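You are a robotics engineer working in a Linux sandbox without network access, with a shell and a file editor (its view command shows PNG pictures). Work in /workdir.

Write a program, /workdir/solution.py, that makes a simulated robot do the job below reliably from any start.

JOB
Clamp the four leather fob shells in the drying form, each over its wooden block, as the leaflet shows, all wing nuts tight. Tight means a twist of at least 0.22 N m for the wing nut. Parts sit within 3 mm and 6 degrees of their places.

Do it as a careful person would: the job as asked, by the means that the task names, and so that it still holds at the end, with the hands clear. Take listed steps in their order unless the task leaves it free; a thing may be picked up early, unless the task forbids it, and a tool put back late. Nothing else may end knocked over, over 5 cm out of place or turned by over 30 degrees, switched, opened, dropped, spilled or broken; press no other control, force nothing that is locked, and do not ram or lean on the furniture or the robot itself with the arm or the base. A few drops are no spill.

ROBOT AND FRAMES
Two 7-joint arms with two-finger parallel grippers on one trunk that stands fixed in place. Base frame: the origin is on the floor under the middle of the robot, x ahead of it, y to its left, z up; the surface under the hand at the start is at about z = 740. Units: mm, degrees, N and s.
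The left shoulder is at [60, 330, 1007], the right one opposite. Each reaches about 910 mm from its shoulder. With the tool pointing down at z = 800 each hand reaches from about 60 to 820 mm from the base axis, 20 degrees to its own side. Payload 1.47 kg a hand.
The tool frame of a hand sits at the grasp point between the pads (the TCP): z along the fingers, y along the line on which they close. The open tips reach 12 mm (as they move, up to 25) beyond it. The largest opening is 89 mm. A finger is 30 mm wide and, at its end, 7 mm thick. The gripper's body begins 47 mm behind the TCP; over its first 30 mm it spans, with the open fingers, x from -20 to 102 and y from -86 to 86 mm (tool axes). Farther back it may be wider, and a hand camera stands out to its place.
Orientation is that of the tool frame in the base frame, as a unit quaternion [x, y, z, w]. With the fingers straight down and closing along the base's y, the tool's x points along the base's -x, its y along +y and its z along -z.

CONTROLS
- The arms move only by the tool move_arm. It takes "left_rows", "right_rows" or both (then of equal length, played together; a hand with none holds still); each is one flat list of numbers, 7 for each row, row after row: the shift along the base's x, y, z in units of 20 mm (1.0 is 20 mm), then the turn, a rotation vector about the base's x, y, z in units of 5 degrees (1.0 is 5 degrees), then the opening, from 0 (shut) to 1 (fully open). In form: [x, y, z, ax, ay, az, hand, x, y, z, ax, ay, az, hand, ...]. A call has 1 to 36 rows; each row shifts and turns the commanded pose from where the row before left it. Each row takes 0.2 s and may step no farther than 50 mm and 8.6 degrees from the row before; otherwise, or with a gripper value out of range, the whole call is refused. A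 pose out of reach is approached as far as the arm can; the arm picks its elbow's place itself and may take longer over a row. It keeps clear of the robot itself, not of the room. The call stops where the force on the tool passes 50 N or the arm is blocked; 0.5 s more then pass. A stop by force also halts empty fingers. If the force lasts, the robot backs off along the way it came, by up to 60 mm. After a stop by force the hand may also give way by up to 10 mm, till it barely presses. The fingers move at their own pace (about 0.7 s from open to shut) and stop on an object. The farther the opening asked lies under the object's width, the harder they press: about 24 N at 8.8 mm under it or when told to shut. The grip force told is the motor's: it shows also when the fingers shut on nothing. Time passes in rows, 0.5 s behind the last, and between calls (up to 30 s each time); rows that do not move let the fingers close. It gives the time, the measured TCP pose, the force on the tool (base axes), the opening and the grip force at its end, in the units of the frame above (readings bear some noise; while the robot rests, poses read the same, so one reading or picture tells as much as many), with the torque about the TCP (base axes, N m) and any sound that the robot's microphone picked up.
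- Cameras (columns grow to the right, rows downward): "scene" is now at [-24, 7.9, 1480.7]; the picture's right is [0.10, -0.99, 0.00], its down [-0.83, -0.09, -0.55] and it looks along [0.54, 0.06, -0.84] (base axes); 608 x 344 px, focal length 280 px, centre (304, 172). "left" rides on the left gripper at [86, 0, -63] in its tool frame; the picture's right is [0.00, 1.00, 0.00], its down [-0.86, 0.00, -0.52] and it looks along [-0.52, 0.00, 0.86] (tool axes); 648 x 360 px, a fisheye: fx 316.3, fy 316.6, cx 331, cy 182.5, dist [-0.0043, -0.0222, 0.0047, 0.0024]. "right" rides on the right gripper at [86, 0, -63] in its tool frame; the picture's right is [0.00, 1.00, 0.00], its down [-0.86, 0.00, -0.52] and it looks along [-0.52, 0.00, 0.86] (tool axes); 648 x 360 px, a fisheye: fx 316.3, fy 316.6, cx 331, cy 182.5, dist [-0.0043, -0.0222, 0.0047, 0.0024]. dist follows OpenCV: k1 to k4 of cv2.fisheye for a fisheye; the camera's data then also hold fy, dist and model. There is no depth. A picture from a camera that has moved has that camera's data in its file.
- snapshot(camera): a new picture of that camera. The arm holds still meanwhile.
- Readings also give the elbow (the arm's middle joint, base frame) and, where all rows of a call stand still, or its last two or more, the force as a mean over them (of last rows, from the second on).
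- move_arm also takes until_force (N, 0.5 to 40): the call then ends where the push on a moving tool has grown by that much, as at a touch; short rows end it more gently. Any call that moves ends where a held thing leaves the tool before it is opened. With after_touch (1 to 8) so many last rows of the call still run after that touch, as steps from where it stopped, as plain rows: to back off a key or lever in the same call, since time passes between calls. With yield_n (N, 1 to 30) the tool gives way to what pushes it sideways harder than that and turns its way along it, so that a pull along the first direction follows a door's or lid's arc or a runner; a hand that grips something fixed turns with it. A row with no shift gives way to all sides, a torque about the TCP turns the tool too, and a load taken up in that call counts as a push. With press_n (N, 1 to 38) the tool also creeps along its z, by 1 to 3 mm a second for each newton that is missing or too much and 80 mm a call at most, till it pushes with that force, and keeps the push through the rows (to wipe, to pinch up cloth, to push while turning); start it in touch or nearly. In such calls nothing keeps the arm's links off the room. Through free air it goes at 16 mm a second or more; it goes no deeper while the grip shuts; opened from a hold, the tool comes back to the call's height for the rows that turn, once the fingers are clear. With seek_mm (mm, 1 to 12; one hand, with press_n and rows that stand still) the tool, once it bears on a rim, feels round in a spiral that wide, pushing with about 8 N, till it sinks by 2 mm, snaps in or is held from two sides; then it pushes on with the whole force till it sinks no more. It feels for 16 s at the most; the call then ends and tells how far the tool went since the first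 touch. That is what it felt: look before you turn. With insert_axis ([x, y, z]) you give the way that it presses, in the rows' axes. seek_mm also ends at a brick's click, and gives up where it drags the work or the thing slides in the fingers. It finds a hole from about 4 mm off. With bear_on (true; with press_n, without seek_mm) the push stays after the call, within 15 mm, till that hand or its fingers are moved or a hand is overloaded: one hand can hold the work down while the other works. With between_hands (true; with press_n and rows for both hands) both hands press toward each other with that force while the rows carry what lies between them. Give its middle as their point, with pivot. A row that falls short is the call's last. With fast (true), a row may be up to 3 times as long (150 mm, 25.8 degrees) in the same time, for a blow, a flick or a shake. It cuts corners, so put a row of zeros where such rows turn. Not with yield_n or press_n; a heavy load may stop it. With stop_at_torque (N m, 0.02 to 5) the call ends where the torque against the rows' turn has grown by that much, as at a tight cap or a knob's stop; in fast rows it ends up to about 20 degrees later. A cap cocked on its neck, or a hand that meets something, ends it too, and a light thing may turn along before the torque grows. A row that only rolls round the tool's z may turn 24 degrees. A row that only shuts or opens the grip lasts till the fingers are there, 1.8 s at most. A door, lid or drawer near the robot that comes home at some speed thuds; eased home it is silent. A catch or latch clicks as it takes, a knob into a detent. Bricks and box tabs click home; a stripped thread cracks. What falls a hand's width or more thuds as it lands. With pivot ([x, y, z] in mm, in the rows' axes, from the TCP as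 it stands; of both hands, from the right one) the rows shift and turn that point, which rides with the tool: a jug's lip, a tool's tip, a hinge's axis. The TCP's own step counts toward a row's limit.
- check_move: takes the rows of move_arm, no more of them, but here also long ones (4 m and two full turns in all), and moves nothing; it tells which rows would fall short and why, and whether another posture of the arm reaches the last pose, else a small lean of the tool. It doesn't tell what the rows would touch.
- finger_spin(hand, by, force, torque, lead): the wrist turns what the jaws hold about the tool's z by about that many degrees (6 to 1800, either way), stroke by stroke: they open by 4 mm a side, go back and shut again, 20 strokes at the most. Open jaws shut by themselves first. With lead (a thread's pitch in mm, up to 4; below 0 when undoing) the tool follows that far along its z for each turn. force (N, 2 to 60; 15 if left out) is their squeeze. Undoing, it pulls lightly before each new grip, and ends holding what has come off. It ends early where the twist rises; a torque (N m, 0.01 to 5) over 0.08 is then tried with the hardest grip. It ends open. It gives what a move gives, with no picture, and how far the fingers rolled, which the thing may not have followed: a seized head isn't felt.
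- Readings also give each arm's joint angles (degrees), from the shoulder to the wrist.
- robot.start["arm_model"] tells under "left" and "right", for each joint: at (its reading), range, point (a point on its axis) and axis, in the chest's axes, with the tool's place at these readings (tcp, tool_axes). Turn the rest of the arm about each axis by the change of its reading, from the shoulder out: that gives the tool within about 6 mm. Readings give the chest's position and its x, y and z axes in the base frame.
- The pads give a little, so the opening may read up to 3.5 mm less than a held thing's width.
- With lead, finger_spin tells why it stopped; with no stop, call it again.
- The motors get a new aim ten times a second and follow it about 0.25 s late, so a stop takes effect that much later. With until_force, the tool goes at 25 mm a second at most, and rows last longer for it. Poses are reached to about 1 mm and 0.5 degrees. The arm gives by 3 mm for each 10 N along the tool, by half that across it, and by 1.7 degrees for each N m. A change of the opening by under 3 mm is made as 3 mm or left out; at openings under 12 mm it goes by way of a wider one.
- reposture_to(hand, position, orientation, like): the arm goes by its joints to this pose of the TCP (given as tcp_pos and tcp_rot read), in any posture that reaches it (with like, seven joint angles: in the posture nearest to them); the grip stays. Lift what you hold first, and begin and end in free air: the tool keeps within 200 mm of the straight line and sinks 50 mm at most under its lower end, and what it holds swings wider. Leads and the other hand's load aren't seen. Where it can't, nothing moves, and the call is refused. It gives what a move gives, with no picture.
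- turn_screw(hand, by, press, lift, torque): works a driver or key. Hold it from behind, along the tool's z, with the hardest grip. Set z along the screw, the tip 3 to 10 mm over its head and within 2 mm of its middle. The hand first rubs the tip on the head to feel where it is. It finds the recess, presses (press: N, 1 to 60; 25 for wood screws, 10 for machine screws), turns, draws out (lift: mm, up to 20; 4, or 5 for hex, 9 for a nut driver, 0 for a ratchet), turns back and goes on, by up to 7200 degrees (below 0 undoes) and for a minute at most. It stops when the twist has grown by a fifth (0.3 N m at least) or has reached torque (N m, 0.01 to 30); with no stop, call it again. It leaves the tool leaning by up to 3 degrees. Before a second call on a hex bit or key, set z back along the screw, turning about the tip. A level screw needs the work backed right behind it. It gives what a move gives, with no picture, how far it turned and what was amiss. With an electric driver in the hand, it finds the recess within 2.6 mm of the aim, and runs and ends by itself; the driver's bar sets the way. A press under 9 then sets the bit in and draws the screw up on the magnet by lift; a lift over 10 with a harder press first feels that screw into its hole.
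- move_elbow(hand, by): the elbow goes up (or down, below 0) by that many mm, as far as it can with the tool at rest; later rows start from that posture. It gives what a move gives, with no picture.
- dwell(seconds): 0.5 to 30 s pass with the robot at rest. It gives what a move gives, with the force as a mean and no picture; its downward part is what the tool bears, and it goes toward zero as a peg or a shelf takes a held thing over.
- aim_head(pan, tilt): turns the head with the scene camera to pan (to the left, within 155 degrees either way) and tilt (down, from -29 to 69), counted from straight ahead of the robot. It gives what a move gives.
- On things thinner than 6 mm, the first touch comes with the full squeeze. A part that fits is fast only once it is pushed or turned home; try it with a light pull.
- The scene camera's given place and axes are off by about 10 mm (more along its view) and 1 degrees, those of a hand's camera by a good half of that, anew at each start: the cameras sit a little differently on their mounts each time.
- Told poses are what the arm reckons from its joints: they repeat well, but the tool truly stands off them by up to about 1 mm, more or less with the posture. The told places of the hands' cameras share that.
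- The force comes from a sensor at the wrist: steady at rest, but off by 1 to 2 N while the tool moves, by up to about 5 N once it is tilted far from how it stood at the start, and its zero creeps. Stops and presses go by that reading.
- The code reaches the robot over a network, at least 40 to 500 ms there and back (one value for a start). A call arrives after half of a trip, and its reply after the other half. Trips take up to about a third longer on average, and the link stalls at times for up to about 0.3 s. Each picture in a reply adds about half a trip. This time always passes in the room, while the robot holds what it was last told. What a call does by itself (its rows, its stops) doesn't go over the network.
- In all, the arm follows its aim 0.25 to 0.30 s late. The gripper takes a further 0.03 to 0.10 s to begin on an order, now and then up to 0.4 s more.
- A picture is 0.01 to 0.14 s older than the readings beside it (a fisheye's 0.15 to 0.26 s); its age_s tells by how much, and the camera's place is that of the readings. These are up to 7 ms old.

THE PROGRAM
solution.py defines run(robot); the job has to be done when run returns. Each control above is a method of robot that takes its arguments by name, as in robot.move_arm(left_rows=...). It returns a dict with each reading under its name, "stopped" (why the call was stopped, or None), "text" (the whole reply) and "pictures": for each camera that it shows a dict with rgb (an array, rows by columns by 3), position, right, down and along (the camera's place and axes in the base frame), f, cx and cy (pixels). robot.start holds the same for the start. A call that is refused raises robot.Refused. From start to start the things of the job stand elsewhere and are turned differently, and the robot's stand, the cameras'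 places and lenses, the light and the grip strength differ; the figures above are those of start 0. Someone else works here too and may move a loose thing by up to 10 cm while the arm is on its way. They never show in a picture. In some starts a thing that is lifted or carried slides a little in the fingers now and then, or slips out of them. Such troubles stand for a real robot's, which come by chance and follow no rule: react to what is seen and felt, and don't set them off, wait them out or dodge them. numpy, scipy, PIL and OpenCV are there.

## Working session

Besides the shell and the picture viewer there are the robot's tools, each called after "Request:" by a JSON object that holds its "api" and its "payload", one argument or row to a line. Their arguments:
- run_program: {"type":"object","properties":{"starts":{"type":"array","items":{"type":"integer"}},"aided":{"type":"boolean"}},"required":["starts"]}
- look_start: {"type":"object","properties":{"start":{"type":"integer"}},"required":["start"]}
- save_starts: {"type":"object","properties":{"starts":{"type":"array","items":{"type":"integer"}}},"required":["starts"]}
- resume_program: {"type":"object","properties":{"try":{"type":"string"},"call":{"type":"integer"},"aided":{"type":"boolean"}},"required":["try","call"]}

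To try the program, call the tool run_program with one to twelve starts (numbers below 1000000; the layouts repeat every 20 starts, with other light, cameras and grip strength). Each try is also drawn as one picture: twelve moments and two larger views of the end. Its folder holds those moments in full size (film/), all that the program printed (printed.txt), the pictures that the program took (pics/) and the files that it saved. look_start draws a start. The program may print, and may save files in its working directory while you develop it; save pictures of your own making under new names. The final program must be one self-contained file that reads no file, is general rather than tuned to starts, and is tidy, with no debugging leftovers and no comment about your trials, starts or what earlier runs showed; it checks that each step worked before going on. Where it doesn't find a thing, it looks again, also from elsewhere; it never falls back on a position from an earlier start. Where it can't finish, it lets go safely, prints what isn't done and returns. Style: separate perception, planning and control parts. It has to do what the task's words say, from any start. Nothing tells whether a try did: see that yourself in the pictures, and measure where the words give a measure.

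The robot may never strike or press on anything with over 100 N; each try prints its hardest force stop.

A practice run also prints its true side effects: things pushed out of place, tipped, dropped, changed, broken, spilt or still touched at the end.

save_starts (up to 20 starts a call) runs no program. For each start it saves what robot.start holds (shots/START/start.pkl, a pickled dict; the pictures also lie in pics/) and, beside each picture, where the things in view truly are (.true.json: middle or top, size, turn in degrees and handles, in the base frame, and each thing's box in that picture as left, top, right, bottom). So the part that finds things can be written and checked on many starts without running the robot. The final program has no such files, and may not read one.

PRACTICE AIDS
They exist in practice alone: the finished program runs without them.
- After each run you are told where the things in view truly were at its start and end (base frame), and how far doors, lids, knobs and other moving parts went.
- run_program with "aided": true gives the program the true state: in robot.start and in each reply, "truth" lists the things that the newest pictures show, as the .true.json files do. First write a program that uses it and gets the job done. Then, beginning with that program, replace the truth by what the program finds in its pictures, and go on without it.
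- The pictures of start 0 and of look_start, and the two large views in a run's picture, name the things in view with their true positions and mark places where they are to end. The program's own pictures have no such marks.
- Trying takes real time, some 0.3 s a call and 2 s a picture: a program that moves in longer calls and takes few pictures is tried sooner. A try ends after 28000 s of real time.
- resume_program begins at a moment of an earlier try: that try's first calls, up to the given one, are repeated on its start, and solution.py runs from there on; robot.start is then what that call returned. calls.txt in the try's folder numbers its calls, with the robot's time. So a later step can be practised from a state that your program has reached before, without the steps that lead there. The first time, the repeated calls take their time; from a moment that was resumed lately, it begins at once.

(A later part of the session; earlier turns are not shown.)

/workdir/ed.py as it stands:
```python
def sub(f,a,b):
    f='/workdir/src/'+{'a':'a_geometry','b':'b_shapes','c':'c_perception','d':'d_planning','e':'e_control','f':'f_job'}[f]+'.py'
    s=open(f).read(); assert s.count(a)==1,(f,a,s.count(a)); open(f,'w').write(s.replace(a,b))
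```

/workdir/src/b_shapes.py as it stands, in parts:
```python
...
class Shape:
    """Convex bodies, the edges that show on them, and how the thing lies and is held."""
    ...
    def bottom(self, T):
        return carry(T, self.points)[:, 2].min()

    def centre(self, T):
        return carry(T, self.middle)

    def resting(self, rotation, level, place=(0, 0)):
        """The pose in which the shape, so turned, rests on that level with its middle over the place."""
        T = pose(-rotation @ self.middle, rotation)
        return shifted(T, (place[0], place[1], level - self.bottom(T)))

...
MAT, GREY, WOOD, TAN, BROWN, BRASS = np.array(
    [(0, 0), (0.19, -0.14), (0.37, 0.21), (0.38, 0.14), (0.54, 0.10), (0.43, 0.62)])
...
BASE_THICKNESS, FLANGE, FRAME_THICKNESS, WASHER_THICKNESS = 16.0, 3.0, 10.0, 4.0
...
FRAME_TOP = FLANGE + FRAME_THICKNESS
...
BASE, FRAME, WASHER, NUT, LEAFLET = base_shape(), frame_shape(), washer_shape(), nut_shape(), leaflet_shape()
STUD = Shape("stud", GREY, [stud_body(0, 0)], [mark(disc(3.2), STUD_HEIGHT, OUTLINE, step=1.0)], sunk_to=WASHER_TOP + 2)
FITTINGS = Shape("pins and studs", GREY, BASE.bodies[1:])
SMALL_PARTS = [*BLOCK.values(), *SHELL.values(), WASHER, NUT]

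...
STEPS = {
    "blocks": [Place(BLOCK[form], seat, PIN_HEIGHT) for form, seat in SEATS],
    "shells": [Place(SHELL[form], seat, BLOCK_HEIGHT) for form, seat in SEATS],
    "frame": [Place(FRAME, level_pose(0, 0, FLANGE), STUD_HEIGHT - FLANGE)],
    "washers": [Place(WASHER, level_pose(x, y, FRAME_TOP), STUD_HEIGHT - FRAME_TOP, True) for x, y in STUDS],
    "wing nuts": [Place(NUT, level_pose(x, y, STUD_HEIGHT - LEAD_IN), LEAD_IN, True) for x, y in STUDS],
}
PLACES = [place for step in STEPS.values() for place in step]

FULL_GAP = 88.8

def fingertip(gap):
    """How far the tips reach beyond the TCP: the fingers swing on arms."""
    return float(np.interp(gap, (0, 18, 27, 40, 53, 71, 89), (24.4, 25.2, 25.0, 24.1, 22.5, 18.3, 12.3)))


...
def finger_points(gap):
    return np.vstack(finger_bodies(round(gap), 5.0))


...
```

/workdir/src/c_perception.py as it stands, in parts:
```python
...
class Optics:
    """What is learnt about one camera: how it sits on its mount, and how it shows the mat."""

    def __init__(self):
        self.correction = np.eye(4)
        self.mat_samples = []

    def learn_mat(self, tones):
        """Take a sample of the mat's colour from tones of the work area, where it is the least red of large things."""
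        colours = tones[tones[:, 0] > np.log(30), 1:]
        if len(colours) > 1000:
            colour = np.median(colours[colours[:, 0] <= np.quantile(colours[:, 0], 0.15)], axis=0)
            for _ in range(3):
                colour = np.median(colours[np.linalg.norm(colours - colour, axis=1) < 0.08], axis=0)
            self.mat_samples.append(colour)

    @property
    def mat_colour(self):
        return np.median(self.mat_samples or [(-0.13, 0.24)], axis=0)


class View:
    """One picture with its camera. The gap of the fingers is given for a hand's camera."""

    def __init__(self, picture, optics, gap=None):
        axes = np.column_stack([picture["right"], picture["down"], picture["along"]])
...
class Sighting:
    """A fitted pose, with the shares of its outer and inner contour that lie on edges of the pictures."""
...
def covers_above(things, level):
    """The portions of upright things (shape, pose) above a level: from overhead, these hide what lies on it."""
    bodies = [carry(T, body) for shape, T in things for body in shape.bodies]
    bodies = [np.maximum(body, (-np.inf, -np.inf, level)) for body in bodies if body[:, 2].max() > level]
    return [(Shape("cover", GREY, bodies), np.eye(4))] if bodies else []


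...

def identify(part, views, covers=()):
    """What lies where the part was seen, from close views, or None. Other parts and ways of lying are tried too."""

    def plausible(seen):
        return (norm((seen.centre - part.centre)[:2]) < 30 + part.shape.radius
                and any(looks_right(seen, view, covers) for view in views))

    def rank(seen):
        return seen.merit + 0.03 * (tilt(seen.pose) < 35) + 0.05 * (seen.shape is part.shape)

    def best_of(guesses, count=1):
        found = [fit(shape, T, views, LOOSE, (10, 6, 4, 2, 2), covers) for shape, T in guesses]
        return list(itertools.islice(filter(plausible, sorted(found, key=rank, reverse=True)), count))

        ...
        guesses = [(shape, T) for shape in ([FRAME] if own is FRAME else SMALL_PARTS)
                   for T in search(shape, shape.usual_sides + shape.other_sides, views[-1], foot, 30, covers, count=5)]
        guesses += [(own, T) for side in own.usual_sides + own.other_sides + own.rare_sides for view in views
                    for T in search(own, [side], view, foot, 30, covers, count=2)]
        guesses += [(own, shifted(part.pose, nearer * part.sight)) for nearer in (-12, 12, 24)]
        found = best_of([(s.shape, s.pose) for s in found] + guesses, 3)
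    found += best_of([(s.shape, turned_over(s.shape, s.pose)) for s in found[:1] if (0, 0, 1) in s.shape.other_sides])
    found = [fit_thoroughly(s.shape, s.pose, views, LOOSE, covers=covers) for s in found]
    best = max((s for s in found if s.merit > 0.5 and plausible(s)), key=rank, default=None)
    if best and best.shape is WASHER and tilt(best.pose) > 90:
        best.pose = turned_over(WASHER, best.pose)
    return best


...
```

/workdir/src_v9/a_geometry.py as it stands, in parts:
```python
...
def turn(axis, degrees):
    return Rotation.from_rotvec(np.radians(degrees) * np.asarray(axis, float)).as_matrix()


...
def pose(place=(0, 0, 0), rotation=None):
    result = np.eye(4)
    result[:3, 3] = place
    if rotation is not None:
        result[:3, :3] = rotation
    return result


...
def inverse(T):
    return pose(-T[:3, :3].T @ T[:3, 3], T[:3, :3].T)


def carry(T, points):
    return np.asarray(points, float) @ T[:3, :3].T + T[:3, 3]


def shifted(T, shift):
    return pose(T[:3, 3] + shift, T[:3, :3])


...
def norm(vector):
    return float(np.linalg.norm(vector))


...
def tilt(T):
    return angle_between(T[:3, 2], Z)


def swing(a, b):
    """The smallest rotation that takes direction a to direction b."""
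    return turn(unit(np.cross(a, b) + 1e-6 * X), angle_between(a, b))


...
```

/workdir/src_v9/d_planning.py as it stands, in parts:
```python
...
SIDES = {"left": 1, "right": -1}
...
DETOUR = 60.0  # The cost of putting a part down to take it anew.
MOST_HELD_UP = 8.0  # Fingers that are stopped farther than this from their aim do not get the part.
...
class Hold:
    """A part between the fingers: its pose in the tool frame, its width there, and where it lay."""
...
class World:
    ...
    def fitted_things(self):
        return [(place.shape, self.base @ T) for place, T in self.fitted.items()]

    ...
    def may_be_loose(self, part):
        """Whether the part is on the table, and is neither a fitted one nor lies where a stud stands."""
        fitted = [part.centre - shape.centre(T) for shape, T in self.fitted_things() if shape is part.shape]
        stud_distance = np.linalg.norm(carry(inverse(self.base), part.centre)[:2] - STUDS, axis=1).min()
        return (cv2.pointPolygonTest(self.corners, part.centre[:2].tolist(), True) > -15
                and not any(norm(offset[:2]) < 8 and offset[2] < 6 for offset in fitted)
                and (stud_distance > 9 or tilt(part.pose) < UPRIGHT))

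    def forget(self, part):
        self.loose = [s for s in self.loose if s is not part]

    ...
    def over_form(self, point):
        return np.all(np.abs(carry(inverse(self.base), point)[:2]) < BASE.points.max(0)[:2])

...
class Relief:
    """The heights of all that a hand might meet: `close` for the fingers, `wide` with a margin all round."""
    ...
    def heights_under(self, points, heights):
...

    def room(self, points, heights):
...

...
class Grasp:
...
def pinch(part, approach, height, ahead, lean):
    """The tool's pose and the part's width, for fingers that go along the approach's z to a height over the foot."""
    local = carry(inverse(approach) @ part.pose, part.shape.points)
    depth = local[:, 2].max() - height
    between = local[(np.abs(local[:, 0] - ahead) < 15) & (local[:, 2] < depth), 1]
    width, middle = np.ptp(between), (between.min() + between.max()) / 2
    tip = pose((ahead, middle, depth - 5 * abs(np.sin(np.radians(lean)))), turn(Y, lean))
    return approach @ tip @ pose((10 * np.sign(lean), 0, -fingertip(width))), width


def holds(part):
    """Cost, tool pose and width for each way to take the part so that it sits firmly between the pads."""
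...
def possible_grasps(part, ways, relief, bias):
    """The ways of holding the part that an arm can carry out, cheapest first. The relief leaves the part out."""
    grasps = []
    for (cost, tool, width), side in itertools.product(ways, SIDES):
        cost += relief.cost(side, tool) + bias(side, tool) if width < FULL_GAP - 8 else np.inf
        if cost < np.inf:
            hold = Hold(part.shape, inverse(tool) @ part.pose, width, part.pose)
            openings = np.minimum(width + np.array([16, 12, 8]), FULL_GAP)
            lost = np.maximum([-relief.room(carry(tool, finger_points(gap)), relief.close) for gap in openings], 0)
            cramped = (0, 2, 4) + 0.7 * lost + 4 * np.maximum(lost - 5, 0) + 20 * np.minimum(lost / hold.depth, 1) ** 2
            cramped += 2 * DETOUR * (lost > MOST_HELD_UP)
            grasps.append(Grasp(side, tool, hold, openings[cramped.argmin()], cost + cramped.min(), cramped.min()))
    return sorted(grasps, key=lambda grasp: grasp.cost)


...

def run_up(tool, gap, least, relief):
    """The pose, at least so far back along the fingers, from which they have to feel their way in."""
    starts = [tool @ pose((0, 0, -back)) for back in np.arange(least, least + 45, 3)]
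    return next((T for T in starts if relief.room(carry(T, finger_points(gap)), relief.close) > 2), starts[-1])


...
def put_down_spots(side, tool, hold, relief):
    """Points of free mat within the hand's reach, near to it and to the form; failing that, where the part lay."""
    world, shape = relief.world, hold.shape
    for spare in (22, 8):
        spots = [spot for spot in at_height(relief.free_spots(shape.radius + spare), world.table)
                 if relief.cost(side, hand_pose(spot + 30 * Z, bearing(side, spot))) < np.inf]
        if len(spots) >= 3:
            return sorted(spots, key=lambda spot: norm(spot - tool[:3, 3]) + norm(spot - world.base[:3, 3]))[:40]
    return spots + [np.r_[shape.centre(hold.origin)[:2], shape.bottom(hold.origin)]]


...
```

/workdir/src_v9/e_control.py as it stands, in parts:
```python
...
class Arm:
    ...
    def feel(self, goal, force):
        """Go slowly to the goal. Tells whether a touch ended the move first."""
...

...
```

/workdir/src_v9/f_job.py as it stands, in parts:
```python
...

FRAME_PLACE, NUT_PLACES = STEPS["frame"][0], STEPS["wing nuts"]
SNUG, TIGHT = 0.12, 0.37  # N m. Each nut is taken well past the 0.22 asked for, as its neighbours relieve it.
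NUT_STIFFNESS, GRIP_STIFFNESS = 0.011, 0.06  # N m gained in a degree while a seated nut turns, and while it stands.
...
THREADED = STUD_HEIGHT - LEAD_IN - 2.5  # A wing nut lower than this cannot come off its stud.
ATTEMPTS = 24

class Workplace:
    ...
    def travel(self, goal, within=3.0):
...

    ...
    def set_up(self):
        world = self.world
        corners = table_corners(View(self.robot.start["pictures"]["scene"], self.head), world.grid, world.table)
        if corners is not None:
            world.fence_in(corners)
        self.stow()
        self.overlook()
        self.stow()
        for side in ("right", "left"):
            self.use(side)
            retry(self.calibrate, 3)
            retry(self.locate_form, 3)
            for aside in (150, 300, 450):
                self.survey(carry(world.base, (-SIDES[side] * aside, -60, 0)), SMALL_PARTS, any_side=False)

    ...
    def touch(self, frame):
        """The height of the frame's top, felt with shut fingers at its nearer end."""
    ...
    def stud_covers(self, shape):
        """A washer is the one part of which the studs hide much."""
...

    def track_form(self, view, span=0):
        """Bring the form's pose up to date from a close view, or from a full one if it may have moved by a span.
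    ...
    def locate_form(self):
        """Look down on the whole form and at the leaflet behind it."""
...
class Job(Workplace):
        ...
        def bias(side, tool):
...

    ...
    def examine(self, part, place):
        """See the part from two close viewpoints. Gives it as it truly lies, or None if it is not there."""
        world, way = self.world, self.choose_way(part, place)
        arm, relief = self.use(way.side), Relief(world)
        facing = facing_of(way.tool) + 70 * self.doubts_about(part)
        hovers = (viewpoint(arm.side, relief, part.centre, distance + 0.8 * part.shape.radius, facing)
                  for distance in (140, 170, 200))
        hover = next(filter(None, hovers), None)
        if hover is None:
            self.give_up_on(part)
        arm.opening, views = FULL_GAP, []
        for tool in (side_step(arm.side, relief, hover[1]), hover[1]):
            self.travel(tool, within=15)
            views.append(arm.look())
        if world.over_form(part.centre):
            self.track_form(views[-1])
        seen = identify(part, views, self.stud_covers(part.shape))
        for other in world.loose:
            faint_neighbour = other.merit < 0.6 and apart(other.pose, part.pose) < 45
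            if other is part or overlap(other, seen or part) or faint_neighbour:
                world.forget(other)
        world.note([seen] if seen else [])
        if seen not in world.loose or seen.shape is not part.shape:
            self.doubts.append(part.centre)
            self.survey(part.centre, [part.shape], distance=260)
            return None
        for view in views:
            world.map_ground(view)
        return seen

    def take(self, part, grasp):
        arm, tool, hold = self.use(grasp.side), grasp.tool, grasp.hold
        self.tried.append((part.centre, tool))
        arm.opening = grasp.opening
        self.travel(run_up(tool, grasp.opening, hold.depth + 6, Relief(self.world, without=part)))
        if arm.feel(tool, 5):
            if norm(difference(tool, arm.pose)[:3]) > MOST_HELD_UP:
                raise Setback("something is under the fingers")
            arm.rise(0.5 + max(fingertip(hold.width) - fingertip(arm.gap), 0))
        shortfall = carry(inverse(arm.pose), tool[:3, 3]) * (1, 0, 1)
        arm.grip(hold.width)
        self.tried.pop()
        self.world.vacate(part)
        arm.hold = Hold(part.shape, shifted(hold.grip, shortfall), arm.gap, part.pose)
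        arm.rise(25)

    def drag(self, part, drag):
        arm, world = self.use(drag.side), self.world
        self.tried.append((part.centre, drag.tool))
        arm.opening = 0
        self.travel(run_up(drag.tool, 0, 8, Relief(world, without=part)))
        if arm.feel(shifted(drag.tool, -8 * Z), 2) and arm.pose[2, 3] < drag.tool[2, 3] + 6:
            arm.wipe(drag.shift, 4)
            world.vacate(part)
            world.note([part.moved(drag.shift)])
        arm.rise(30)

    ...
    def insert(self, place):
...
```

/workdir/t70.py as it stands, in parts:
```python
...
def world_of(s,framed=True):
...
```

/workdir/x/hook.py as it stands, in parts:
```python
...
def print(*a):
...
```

View /workdir/v/a.png

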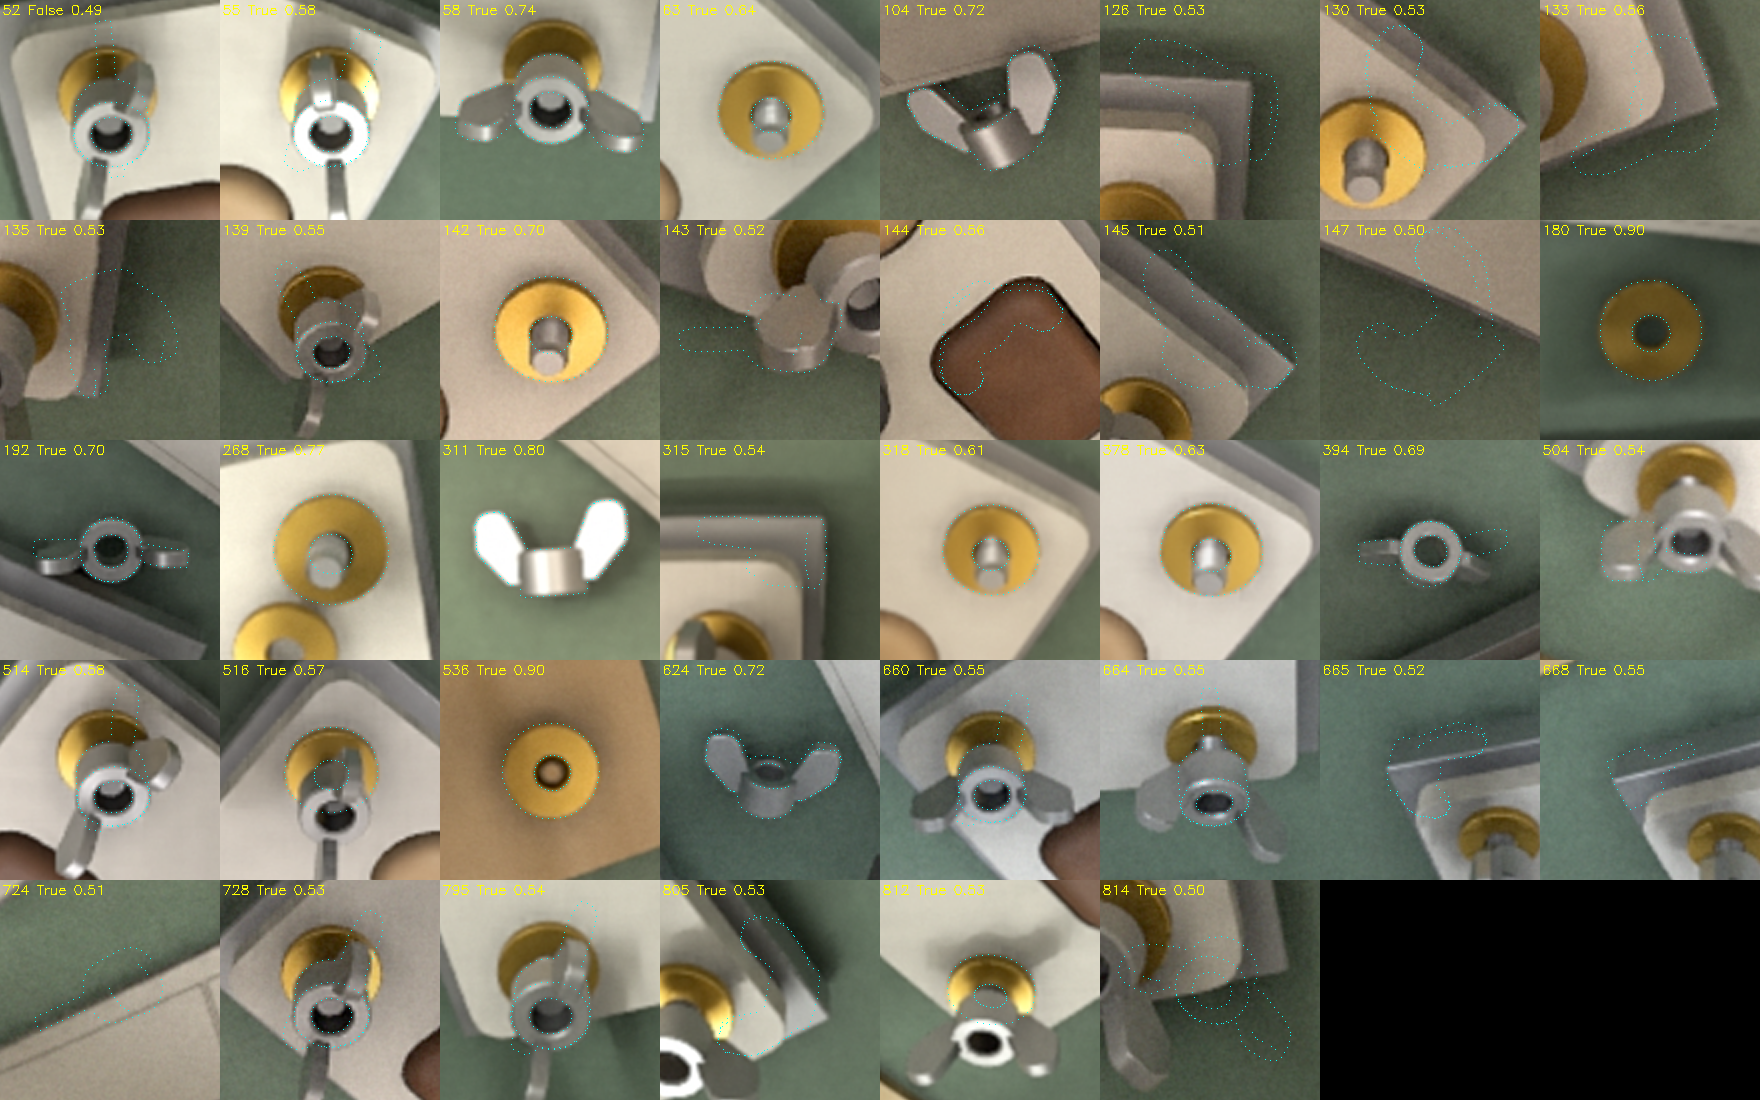

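```bash
cd /workdir && cp -r src src_v10a && cat t70.py && cat t83.py && cat > /tmp/e.py <<'EOF'
import sys; sys.path.insert(0,'/workdir')
from ed import sub
# perception
sub('c','''def identify(part, views, covers=()):
    """What lies where the part was seen, from close views, or None. Other parts and ways of lying are tried too."""

    def plausible(seen):
        return (norm((seen.centre - part.centre)[:2]) < 30 + part.shape.radius
''','''def identify(part, views, covers, possible):
    """What lies where the part was seen, from close views, or None. Other parts and ways of lying are tried too."""

    def plausible(seen):
        return (norm((seen.centre - part.centre)[:2]) < 30 + part.shape.radius and possible(seen)
''')
sub('c','''    best = max((s for s in found if s.merit > 0.5 and plausible(s)), key=rank, default=None)
''','''    best = max((s for s in found if s.merit > (0.55 if s.shape is NUT else 0.5) and plausible(s)), key=rank,
               default=None)
''')
# world
sub('d','''    def forget(self, part):
''','''    def has_room_for(self, part):
        """Whether a loose part in just this pose would stay out of the table and the form."""
        points = carry(inverse(self.base) @ part.pose, part.shape.points)
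        layers = [(BASE, 0.0)] + [(FRAME, FRAME_TOP)] * self.framed
        floors = [np.where(np.all(np.abs(points[:, :2]) < shape.points.max(0)[:2] - 3, axis=1), top, -BASE_THICKNESS)
                  for shape, top in layers]
        return np.all(points[:, 2] > np.max(floors, axis=0) - 4) and self.may_be_loose(part)

    def forget(self, part):
''')
sub('d','''    @property
    def form_top(self):
        """The middle of the base's top face, or of the frame's once that is on."""
        return self.base[:3, 3] + Z * FRAME_TOP * (STEPS["frame"][0] in self.fitted)
''','''    @property
    def framed(self):
        return FRAME_PLACE in self.fitted

    @property
    def form_top(self):
        """The middle of the base's top face, or of the frame's once that is on."""
        return self.base[:3, 3] + Z * FRAME_TOP * self.framed
''')
sub('b','''PLACES = [place for step in STEPS.values() for place in step]
''','''PLACES = [place for step in STEPS.values() for place in step]
FRAME_PLACE, NUT_PLACES = STEPS["frame"][0], STEPS["wing nuts"]
''')
sub('f','''FRAME_PLACE, NUT_PLACES = STEPS["frame"][0], STEPS["wing nuts"]
''','')
sub('f','''        world = self.world
        framed = FRAME_PLACE in world.fitted
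        shape, local''','''        world, framed = self.world, self.world.framed
        shape, local''')
sub('f','''        seen = identify(part, views, self.stud_covers(part.shape))
''','''        form = [(BASE_PLATE, world.base)] + [thing for thing in world.fitted_things() if thing[0] is FRAME]
        covers = covers_above(form, part.centre[2] + 3) + self.stud_covers(part.shape)
        seen = identify(part, views, covers, world.has_room_for)
''')
sub('b','''FITTINGS = Shape("pins and studs", GREY, BASE.bodies[1:])
''','''BASE_PLATE, FITTINGS = Shape("plate", GREY, BASE.bodies[:1]), Shape("pins and studs", GREY, BASE.bodies[1:])
''')
sub('f','ATTEMPTS = 24','ATTEMPTS = 36')
EOF
python3 /tmp/e.py
```

```text
from lib import *
def world_of(s,framed=True):
    st=pickle.load(open(f'/workdir/shots/{s}/start.pkl','rb')); v=View(st['pictures']['scene'],Optics()); w=World()
    T=truth_of(s); b=next(t for t in T if 'base' in t['name'])
    w.base=BASE.twin_nearest(level_pose(*b['centre'][:2],756,b['yaw']),level_pose(0,0,0,-90))
    w.fence_in(table_corners(v,w.grid,740))
    l=find_large(LEAFLET,v,w.base[:3,3]+(250,0,-16),350,[(BASE,w.base)],(-40,41),(25,25,3,.1,1,6))
    w.leaflet=level_pose(*l.pose[:2,3],740,azimuth(l.pose[:3,0])) if l else None
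    w.map_ground(v)
    near=np.abs(carry(inverse(w.base),w.grid.all_places(756))[...,:2]); w.ground[(near[...,0]<230)&(near[...,1]<200)]=0
    if framed:
        for n in ('blocks','shells','frame','washers'):
            for p in STEPS[n]: w.fitted[p]=p.pose
    for side in SIDES: w.parking[side]=parking(side,Relief(w))
    return w
if __name__=='__main__':
  for s in (1011,1036):
    w=world_of(s); print(s,w.base[:3,3],w.leaflet[:3,3],carry(inverse(w.base),w.leaflet[:3,3])); r=Relief(w)
    rng=np.random.default_rng(0)
    for ly in (86,95,105,115,125,135,145):
        row=[]
        for yaw in (0,45,90,135):
            c=carry(w.base,(rng.uniform(-150,150),ly,0))
            T=NUT.resting(turn(Z,yaw)@turn(X,90),740,c); P=carry(T,NUT.points)
            if carry(inverse(w.base),P)[:,1].min()<75 or carry(inverse(w.leaflet),P)[:,0].max()>0: row.append('   --   '); continue
            part=Sighting(NUT,T,1,1,1); t=time.time()
            g=plan_grasp(part,NUT_PLACES[0],r); txt='none' if g is None else f'det{g.detours} cr{g.cramped:.0f}'
            if g is None or g.cramped>25:
                d=plan_drag(part,NUT_PLACES[0],r,lambda *a:0); txt+=' nodrag' if d is None else f' drag{d.shift[:2].round()} ln{180-tilt(d.tool):.0f} cr{d.cramped:.0f}'
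            row.append(txt+f' ({time.time()-t:.0f}s)')
        print(ly,' | '.join(row))
from lib import *
SH={s.name:s for s in SMALL_PARTS}
allo=pickle.load(open('t81_024.pk','rb'))
out=[o for o in allo if o['res'] is None]
REAL=[0,8,10,14,15,16,17,19,27,28,35,36,37,38,40,50,51,52,54,64,68,69,71,78,79,97,98,99,100,101,102]
def guess_of(o):
    sh=SH[o['name']]
    # yaw is the azimuth of x; tilt about x (both signs tried by caller)
    R=turn(Z,o['yaw'])@turn(X,o['tilt'])
    R2=turn(Z,o['yaw'])@turn(X,-o['tilt'])
    return sh,[pose(np.array(o['c'])-r@sh.middle,r) for r in (R,R2)]
if __name__=='__main__':
    ims=[]
    for k in REAL[int(sys.argv[1]):int(sys.argv[2])]:
        o=out[k]; views=[run_view(o['run'],n) for n in o['views']]; sh,Ts=guess_of(o)
        base=views[-1].meta['base']; covers=[(FITTINGS,base)] if sh is WASHER else []
        T=max(Ts,key=lambda T:fit(sh,T,views,LOOSE,(6,4,2),covers).merit)
        keep=[]
        ft=fit_thoroughly
        def ft2(*a,**k):
            r=ft(*a,**k); keep.append(r); return r
        import lib; lib.fit_thoroughly=ft2
        t=time.time(); r=identify(Sighting(sh,T),views,covers); lib.fit_thoroughly=ft
        b=keep[-1]
        print(k,o['run'][-4:],o['views'],o['name'],o['c'],o['tilt'],'->',r is not None,b.shape.name,b.centre,'tilt %.0f q%.2f d%.2f v%.2f m%.2f'%(tilt(b.pose),b.quality,b.detail,b.visible,b.merit),[looks_right(b,v,covers) for v in views],'%.1fs'%(time.time()-t))
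        for v in views:
            im=crop(v,[(b.shape,b.pose)],b.centre,half=55,sc=2).copy(); cv2.putText(im,str(k),(2,14),0,0.45,(255,255,0),1); ims.append(im)
    save('a',grid(ims,8))
```

```bash
cd /workdir && cat > /tmp/e.py <<'EOF'
import sys; sys.path.insert(0,'/workdir')
from ed import sub
sub('f','''        if world.over_form(part.centre):
            self.track_form(views[-1])
''','''        if world.over_form(part.centre) and not self.track_form(views[-1]):
            self.locate_form()
''')
# 1 pinch
sub('d','''    tip = pose((ahead, middle, depth - 5 * abs(np.sin(np.radians(lean)))), turn(Y, lean))
    return approach @ tip @ pose((10 * np.sign(lean), 0, -fingertip(width))), width
''','''    inset = 1.5 if part.shape is WASHER else 5.0  # From the lowest corner of leaning fingers to the point of contact.
    tip = pose((ahead, middle, depth - inset * abs(np.sin(np.radians(lean)))), turn(Y, lean))
    return approach @ tip @ pose(((15 - inset) * np.sign(lean), 0, -fingertip(width))), width
''')
# 2 bite
sub('d','''    @property
    def depth(self):
        """How far the fingertips reach past the part's nearest point."""
        return fingertip(self.width) - carry(self.grip, self.shape.points)[:, 2].min()
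''','''    @property
    def bite(self):
        """How far both fingertips reach past the points that their pads touch."""
        x, y, z = carry(self.grip, self.shape.points).T
        reaches = (fingertip(self.width) - z) * (np.abs(x) < 15)
        return min(reaches[sign * y > self.width / 2 - 1.2].max(initial=0) for sign in (1, -1))
''')
sub('d','''    grasps = []
    for (cost, tool, width), side in itertools.product(ways, SIDES):
        cost += relief.cost(side, tool) + bias(side, tool) if width < FULL_GAP - 8 else np.inf
        if cost < np.inf:
            hold = Hold(part.shape, inverse(tool) @ part.pose, width, part.pose)
            openings = np.minimum(width + np.array([16, 12, 8]), FULL_GAP)
            lost = np.maximum([-relief.room(carry(tool, finger_points(gap)), relief.close) for gap in openings], 0)
            cramped = (0, 2, 4) + 0.7 * lost + 4 * np.maximum(lost - 5, 0) + 20 * np.minimum(lost / hold.depth, 1) ** 2
            cramped += 2 * DETOUR * (lost > MOST_HELD_UP)
            grasps.append(Grasp(side, tool, hold, openings[cramped.argmin()], cost + cramped.min(), cramped.min()))
''','''    grasps, hovering = [], np.clip(relief.room(carry(part.pose, part.shape.points), relief.close), -2, 0)
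    for (cost, tool, width), side in itertools.product(ways, SIDES):
        cost += relief.cost(side, tool) + bias(side, tool) if width < FULL_GAP - 8 else np.inf
        hold = Hold(part.shape, inverse(tool) @ part.pose, width, part.pose)
        bite = hold.bite if cost < np.inf else 0
        if bite > 1.5:
            openings = np.minimum(width + np.array([16, 12, 8]), FULL_GAP)
            rooms = np.array([relief.room(carry(tool, finger_points(gap)), relief.close) for gap in openings])
            lost = np.maximum(hovering - rooms, 0)
            cramped = (0, 2, 4) + 0.7 * lost + 4 * np.maximum(lost - 5, 0) + 20 * np.minimum(lost / bite, 1) ** 2
            cramped += 2 * DETOUR * (lost > min(MOST_HELD_UP, 0.65 * bite))
            grasps.append(Grasp(side, tool, hold, openings[cramped.argmin()], cost + cramped.min(), cramped.min()))
''')
# 3 run up
sub('d','''def run_up(tool, gap, least, relief):
    """The pose, at least so far back along the fingers, from which they have to feel their way in."""
    starts = [tool @ pose((0, 0, -back)) for back in np.arange(least, least + 45, 3)]
    return next((T for T in starts if relief.room(carry(T, finger_points(gap)), relief.close) > 2), starts[-1])
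''','''def run_up(tool, gap, relief):
    """The pose, back along the fingers and clear of all that is near, from which they feel their way in."""
    starts = [tool @ pose((0, 0, -back)) for back in range(9, 70, 3)]
    return next((T for T in starts if relief.room(carry(T, finger_points(gap)), relief.wide) > 5), starts[-1])
''')
sub('f','''        self.travel(run_up(tool, grasp.opening, hold.depth + 6, Relief(self.world, without=part)))
''','''        self.travel(run_up(tool, grasp.opening, Relief(self.world)))
''')
# 4 drag
sub('f','''        self.travel(run_up(drag.tool, 0, 8, Relief(world, without=part)))
        if arm.feel(shifted(drag.tool, -8 * Z), 2) and arm.pose[2, 3] < drag.tool[2, 3] + 6:
''','''        self.travel(run_up(drag.tool, 0, Relief(world)))
        touched = arm.feel(drag.tool, 3) or arm.feel(shifted(drag.tool, -20 * Z), 3)
        if touched and arm.pose[2, 3] < drag.tool[2, 3] + 6:
''')
# 5 spots
sub('d','''    """Points of free mat within the hand's reach, near to it and to the form; failing that, where the part lay."""
''','''    """Points of free mat in the hand's reach, mostly near to it and to the form; failing that, where the part lay."""
''')
sub('d','''            return sorted(spots, key=lambda spot: norm(spot - tool[:3, 3]) + norm(spot - world.base[:3, 3]))[:40]
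''','''            spots.sort(key=lambda spot: norm(spot - tool[:3, 3]) + norm(spot - world.base[:3, 3]))
            return spots[:30] + spots[30::len(spots) // 20 + 1]
''')
EOF
python3 /tmp/e.py && grep -n "depth" src/*.py | head; cat t85.py | head -30; cat t72.py
```

```text
src/b_shapes.py:210:    half, run, height, depth = 212, 153, 265, 205
src/b_shapes.py:212:    slices = [box((run * low, depth), (-half, half), (height * low, height * (low + 0.025)))
src/d_planning.py:350:    depth = local[:, 2].max() - height
src/d_planning.py:351:    between = local[(np.abs(local[:, 0] - ahead) < 15) & (local[:, 2] < depth), 1]
src/d_planning.py:354:    tip = pose((ahead, middle, depth - inset * abs(np.sin(np.radians(lean)))), turn(Y, lean))
import glob,re,sys,collections
C=collections.Counter()
for f in sorted(glob.glob(f'runs/{sys.argv[1]}_*/log.txt')):
    L=open(f).read().split('\n')
    for i,l in enumerate(L):
        if '== take' in l:
            g=next((x for x in L[i::-1] if '] grasp' in x),None); idn=next(x for x in L[i::-1] if '] identify' in x)
            m=re.search(r'-> (.*?) c\[(.*?)\] yaw \S+ tilt (\S+)',idn)
            if not m or not g: continue
            nxt=next((x for x in L[i+1:] if '] ==' in x or 'PRINT' in x or 'INJECT' in x),'')
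            ok='PRINT' not in nxt
            ln=float(re.search(r'ln (\S+)',g)[1]); w=re.search(r' w (\S+)/',g)
            if not w: continue
            t=float(m[3]); z=float(m[2].split()[2])
            C[m[1].split()[-1],'up' if t<35 else 'side' if t<105 else '120' if t<135 else 'down','lean' if ln>14 else 'straight',round(float(w[1])/5)*5 if 'nut' in m[1] else '', 'low' if z<745 and 'washer' in m[1] else '',ok]+=1
for k in sorted({k[:-1] for k in C},key=str): print(k,C[k+(True,)],'failed',C[k+(False,)])
import glob,re,sys
for f in sorted(glob.glob(f'runs/{sys.argv[1]}_*/log.txt')):
    print('##',f.split('/')[1]); cur=None
    def flush(res):
        global cur
        if cur: print('  ',cur['n'],cur['name'],'local',cur['loc'],'first seen',cur.get('seen'),'| exams',cur['ex'],'takes',cur['tk'],'drags',cur['dr'],'putdowns',cur['pd'],'setbacks',cur['sb'],res)
        cur=None
    for l in open(f):
        m=re.search(r'^\[(\d+) .*INJECT drop (.*?) \[.*local \[(.*?)\]',l)
        if m: flush('ok'); cur=dict(n=m[1],name=m[2],loc=[round(float(x)) for x in m[3].split()[:2]],ex=0,tk=0,dr=0,pd=0,sb=-1); continue
        if not cur: continue
        if '== examine' in l: cur['ex']+=1
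        if '== take' in l: cur['tk']+=1
        if '== drag' in l: cur['dr']+=1
        if '== put_down' in l: cur['pd']+=1
        if 'PRINT Trying' in l: cur['sb']+=1
        m=re.search(r'identify .*-> (.*?) c\[(.*?)\] yaw (\S+) tilt (\S+)',l)
        if m and 'seen' not in cur: cur['seen']=([round(float(x)) for x in m[2].split()],round(float(m[4])))
        if 'lower True' in l: flush('ok')
        if 'PRINT Stopping' in l: flush('FAIL')
```

```bash
cd /workdir && cat > /tmp/e.py <<'EOF'
import sys; sys.path.insert(0,'/workdir')
from ed import sub
sub('d','''    grasps, hovering = [], np.clip(relief.room(carry(part.pose, part.shape.points), relief.close), -2, 0)
''','''    grasps = []
    sunk = np.clip(relief.heights_under(part.centre, relief.close) - part.shape.bottom(part.pose), 0, 2)
''')
sub('d','''            lost = np.maximum(hovering - rooms, 0)
''','''            lost = np.maximum(-rooms - sunk, 0)  # How far short of their aim the fingers are held up.
''')
EOF
python3 /tmp/e.py; cat > t91.py <<'EOF'
from lib import *
# bite and cost of every way to hold each part in each way of lying, on bare ground
from t70 import world_of
w=world_of(1011); w.ground[:]=0; r=Relief(w)
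c=carry(w.base,(250,-150,0))
for sh in [*SMALL_PARTS,FRAME]:
    for side in sh.usual_sides+sh.other_sides+sh.rare_sides:
        T=sh.resting(turn(Z,20)@swing(side,-Z),740,c); part=Sighting(sh,T,1,1,1)
        rows=set()
        for cost,tool,width in holds(part):
            h=Hold(sh,inverse(tool)@T,width,T); rooms=r.room(carry(tool,finger_points(min(width+16,88))),r.close)
            rows.add((cost,round(180-tilt(tool)),round(width),round(h.bite,1),round(max(-rooms,0),1)))
        print(sh.name,side,'tilt %.0f'%tilt(T),' '.join(f"[c{a} ln{b} w{c_} bite{d} lost{e}]" for a,b,c_,d,e in sorted(rows)))
EOF
python3 t91.py
```

```text
square block (0, 0, -1) tilt 0 [c0 ln0 w33 bite7.0 lost0] [c3 ln0 w52 bite7.0 lost0] [c10 ln0 w33 bite7.0 lost0] [c13 ln0 w52 bite7.0 lost0] [c14 ln18 w33 bite7.0 lost0] [c14 ln25 w33 bite6.9 lost0] [c17 ln18 w52 bite7.0 lost0] [c17 ln25 w52 bite6.9 lost0]
square block (0, 0, 1) tilt 180 [c0 ln0 w33 bite13.5 lost0] [c3 ln0 w52 bite13.5 lost0] [c14 ln0 w33 bite13.5 lost0] [c14 ln25 w33 bite14.8 lost0] [c17 ln0 w52 bite13.5 lost0] [c17 ln25 w52 bite14.8 lost0] [c18 ln30 w33 bite15.4 lost0] [c21 ln30 w52 bite12.6 lost0]
square block (0, 1, 0) tilt 90 [c3 ln0 w52 bite28.7 lost0] [c10 ln0 w14 bite29.9 lost0] [c17 ln0 w52 bite28.7 lost0] [c17 ln25 w52 bite25.4 lost0] [c17 ln25 w52 bite27.0 lost0] [c21 ln30 w52 bite22.9 lost0] [c21 ln30 w52 bite24.8 lost0] [c24 ln0 w14 bite29.9 lost0] [c24 ln25 w14 bite32.7 lost0] [c28 ln30 w14 bite28.6 lost0]
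square block (1, 0, 0) tilt 90 [c0 ln0 w33 bite47.7 lost0] [c10 ln0 w14 bite48.9 lost0] [c14 ln0 w33 bite47.7 lost0] [c14 ln25 w33 bite42.6 lost0] [c14 ln25 w33 bite44.3 lost0] [c18 ln30 w33 bite39.4 lost0] [c18 ln30 w33 bite41.2 lost0] [c24 ln0 w14 bite48.9 lost0] [c24 ln25 w14 bite46.8 lost0] [c28 ln30 w14 bite42.2 lost0]
square block (-1, 0, 0) tilt 90 [c0 ln0 w33 bite47.7 lost0] [c10 ln0 w14 bite48.9 lost0] [c14 ln0 w33 bite47.7 lost0] [c14 ln25 w33 bite42.6 lost0] [c14 ln25 w33 bite44.3 lost0] [c18 ln30 w33 bite39.4 lost0] [c18 ln30 w33 bite41.2 lost0] [c24 ln0 w14 bite48.9 lost0] [c24 ln25 w14 bite46.8 lost0] [c28 ln30 w14 bite42.2 lost0]
oval block (0, 0, -1) tilt 0 [c0 ln0 w35 bite7.0 lost0] [c3 ln0 w57 bite7.0 lost0] [c10 ln0 w35 bite7.0 lost0] [c13 ln0 w57 bite7.0 lost0] [c14 ln18 w35 bite6.5 lost0] [c14 ln18 w35 bite6.8 lost0] [c14 ln25 w35 bite6.3 lost0] [c14 ln25 w35 bite7.6 lost0] [c17 ln18 w57 bite6.6 lost0] [c17 ln25 w57 bite6.4 lost0]
oval block (0, 0, 1) tilt 180 [c0 ln0 w35 bite13.5 lost0] [c3 ln0 w57 bite13.5 lost0] [c14 ln0 w35 bite13.5 lost0] [c14 ln25 w35 bite8.3 lost0] [c14 ln25 w35 bite14.3 lost0] [c17 ln0 w57 bite13.5 lost0] [c17 ln25 w57 bite12.3 lost0] [c18 ln30 w32 bite6.2 lost0] [c18 ln30 w35 bite12.1 lost0] [c21 ln30 w57 bite8.4 lost0]
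oval block (0.17, 1, 0) tilt 90 [c3 ln10 w57 bite21.6 lost4.5] [c10 ln0 w14 bite25.8 lost0] [c10 ln0 w14 bite31.7 lost0] [c17 ln10 w57 bite21.6 lost4.5] [c17 ln27 w57 bite19.1 lost4.8] [c17 ln27 w57 bite20.7 lost4.8] [c21 ln31 w57 bite16.8 lost5.0] [c21 ln31 w57 bite18.7 lost5.0] [c24 ln0 w14 bite31.7 lost0] [c24 ln25 w14 bite25.8 lost0] [c24 ln25 w14 bite32.8 lost0] [c28 ln30 w14 bite20.9 lost0] [c28 ln30 w14 bite27.1 lost0]
oval block (0.17, -1, 0) tilt 90 [c3 ln10 w57 bite21.6 lost4.5] [c10 ln0 w14 bite25.8 lost0] [c10 ln0 w14 bite31.7 lost0] [c17 ln10 w57 bite21.6 lost4.5] [c17 ln27 w57 bite19.1 lost4.8] [c17 ln27 w57 bite20.7 lost4.8] [c21 ln31 w57 bite16.8 lost5.0] [c21 ln31 w57 bite18.7 lost5.0] [c24 ln0 w14 bite31.7 lost0] [c24 ln25 w14 bite25.8 lost0] [c24 ln25 w14 bite32.8 lost0] [c28 ln30 w14 bite20.9 lost0] [c28 ln30 w14 bite27.1 lost0]
oval block (1, 0, 0) tilt 90 [c0 ln0 w35 bite44.6 lost0] [c10 ln0 w14 bite53.8 lost0] [c14 ln0 w35 bite44.6 lost0] [c14 ln25 w35 bite39.9 lost0] [c14 ln25 w35 bite41.4 lost0] [c18 ln30 w35 bite36.7 lost0] [c18 ln30 w35 bite38.5 lost0] [c24 ln0 w14 bite53.8 lost0] [c24 ln25 w14 bite48.3 lost0] [c28 ln30 w14 bite43.0 lost0]
oval block (-1, 0, 0) tilt 90 [c0 ln0 w35 bite23.3 lost0] [c10 ln0 w14 bite53.8 lost0] [c14 ln0 w35 bite23.3 lost0] [c14 ln25 w35 bite20.6 lost0] [c14 ln25 w35 bite22.2 lost0] [c18 ln30 w35 bite18.3 lost0] [c18 ln30 w35 bite20.1 lost0] [c24 ln0 w14 bite53.8 lost0] [c24 ln25 w14 bite47.8 lost0] [c28 ln30 w14 bite42.1 lost0]
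square shell (0, 0, -1) tilt 0 [c0 ln0 w39 bite7.7 lost0] [c3 ln0 w58 bite7.7 lost0] [c10 ln0 w39 bite7.7 lost0] [c13 ln0 w58 bite7.7 lost0] [c14 ln18 w39 bite7.7 lost0] [c14 ln25 w39 bite7.6 lost0] [c17 ln18 w58 bite7.7 lost0] [c17 ln25 w58 bite7.6 lost0]
square shell (0, 0, 1) tilt 180 [c0 ln0 w59 bite16.5 lost0] [c3 ln0 w78 bite16.5 lost0] [c14 ln0 w59 bite16.5 lost0] [c14 ln25 w59 bite17.6 lost0] [c17 ln0 w78 bite16.5 lost0] [c17 ln25 w78 bite16.6 lost0] [c18 ln30 w59 bite15.4 lost0] [c21 ln30 w78 bite12.5 lost0]
oval shell (0, 0, -1) tilt 0 [c0 ln0 w41 bite7.7 lost0] [c3 ln0 w63 bite7.7 lost0] [c10 ln0 w41 bite7.7 lost0] [c13 ln0 w63 bite7.7 lost0] [c14 ln18 w41 bite6.7 lost0] [c14 ln18 w41 bite7.6 lost0] [c14 ln25 w41 bite6.1 lost0] [c14 ln25 w41 bite7.5 lost0] [c17 ln18 w63 bite6.7 lost0] [c17 ln25 w63 bite6.3 lost0]
oval shell (0, 0, 1) tilt 180 [c0 ln0 w61 bite16.5 lost0] [c3 ln0 w83 bite16.5 lost0] [c14 ln0 w61 bite16.5 lost0] [c14 ln25 w61 bite12.0 lost0] [c14 ln25 w61 bite16.5 lost0] [c17 ln0 w83 bite16.5 lost0] [c17 ln25 w83 bite15.1 lost0] [c18 ln30 w57 bite8.4 lost0] [c18 ln30 w61 bite12.1 lost0] [c21 ln30 w83 bite8.5 lost0]
washer (0, 0, -1) tilt 0 [c0 ln0 w24 bite5.5 lost0.5] [c14 ln18 w24 bite5.1 lost0.6] [c14 ln18 w24 bite5.2 lost0.6] [c14 ln18 w24 bite5.3 lost0.6] [c14 ln18 w24 bite5.6 lost0.6] [c14 ln18 w24 bite5.7 lost0.6] [c14 ln25 w24 bite5.2 lost0.6] [c14 ln25 w24 bite5.3 lost0.6] [c14 ln25 w24 bite5.4 lost0.6] [c14 ln25 w24 bite5.5 lost0.6] [c14 ln25 w24 bite5.6 lost0.6]
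washer (0, 1, -1.2) tilt 40 [c0 ln0 w24 bite12.3 lost0] [c14 ln18 w24 bite10.8 lost0] [c14 ln18 w24 bite11.7 lost0] [c14 ln25 w24 bite9.8 lost0] [c14 ln25 w24 bite11.2 lost0]
washer (0, 1, -0.45) tilt 66 [c0 ln0 w24 bite15.2 lost0] [c14 ln18 w24 bite13.9 lost0] [c14 ln18 w24 bite14.1 lost0] [c14 ln25 w24 bite13.2 lost0] [c14 ln25 w24 bite13.3 lost0]
wing nut (0, 0, -1) tilt 0 [c0 ln0 w38 bite11.4 lost0] [c10 ln0 w38 bite11.4 lost0] [c14 ln18 w38 bite9.9 lost0] [c14 ln25 w38 bite9.1 lost0]
wing nut (0, 1, 0) tilt 90 [c0 ln0 w38 bite9.5 lost0] [c10 ln0 w22 bite9.5 lost0] [c14 ln0 w38 bite9.5 lost0] [c14 ln25 w38 bite5.8 lost0] [c14 ln25 w38 bite10.2 lost0] [c18 ln30 w38 bite2.8 lost0] [c18 ln30 w38 bite8.0 lost0]
wing nut (0, 1, 0.6) tilt 121 [c0 ln0 w38 bite7.0 lost0] [c10 ln0 w24 bite2.4 lost0] [c14 ln0 w38 bite7.0 lost0] [c14 ln25 w38 bite3.4 lost0] [c14 ln25 w38 bite5.6 lost0] [c18 ln30 w38 bite0.2 lost0] [c18 ln30 w38 bite2.8 lost0]
wing nut (0, 0, 1) tilt 180 [c0 ln0 w38 bite8.5 lost0] [c14 ln0 w38 bite8.5 lost0] [c14 ln25 w38 bite6.5 lost0] [c18 ln30 w38 bite4.4 lost0]
wing nut (-0.5, 1, -0.6) tilt 62 [c0 ln0 w36 bite6.8 lost0] [c0 ln0 w37 bite9.8 lost0] [c10 ln0 w28 bite11.0 lost0] [c14 ln0 w37 bite9.8 lost0] [c14 ln25 w37 bite4.3 lost0] [c14 ln25 w37 bite9.7 lost0] [c18 ln30 w37 bite0.8 lost0] [c18 ln30 w37 bite7.1 lost0]
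wing nut (-0.5, 1, 0) tilt 90 [c0 ln0 w36 bite2.5 lost0] [c10 ln0 w22 bite17.8 lost0] [c14 ln0 w36 bite2.5 lost0] [c14 ln25 w36 bite0.0 lost0] [c14 ln25 w36 bite1.2 lost0] [c18 ln30 w36 bite0.0 lost0] [c18 ln30 w36 bite2.0 lost0]
wing nut (-0.5, 1, 0.5) tilt 114 [c0 ln0 w36 bite7.0 lost0] [c0 ln0 w37 bite7.0 lost0] [c10 ln0 w27 bite11.4 lost0] [c14 ln0 w37 bite7.0 lost0] [c14 ln25 w37 bite4.3 lost0] [c14 ln25 w37 bite4.5 lost0] [c18 ln30 w37 bite1.6 lost0]
wing nut (0.5, 1, -0.6) tilt 62 [c0 ln0 w36 bite6.8 lost0] [c0 ln0 w37 bite9.8 lost0] [c10 ln0 w28 bite11.0 lost0] [c14 ln0 w37 bite9.8 lost0] [c14 ln25 w37 bite4.3 lost0] [c14 ln25 w37 bite9.7 lost0] [c18 ln30 w37 bite0.8 lost0] [c18 ln30 w37 bite7.1 lost0]
wing nut (0.5, 1, 0) tilt 90 [c0 ln0 w36 bite2.5 lost0] [c10 ln0 w22 bite17.8 lost0] [c14 ln0 w36 bite2.5 lost0] [c14 ln25 w36 bite0.0 lost0] [c14 ln25 w36 bite1.2 lost0] [c18 ln30 w36 bite0.0 lost0] [c18 ln30 w36 bite2.0 lost0]
wing nut (0.5, 1, 0.5) tilt 114 [c0 ln0 w36 bite7.0 lost0] [c0 ln0 w37 bite7.0 lost0] [c10 ln0 w27 bite11.6 lost0] [c14 ln0 w37 bite7.0 lost0] [c14 ln25 w37 bite4.3 lost0] [c14 ln25 w37 bite4.5 lost0] [c18 ln30 w37 bite1.6 lost0]
frame (0, 0, -1) tilt 0 [c0 ln0 w21 bite23.0 lost0] [c2 ln0 w21 bite23.0 lost0] [c4 ln0 w21 bite23.0 lost0]
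```

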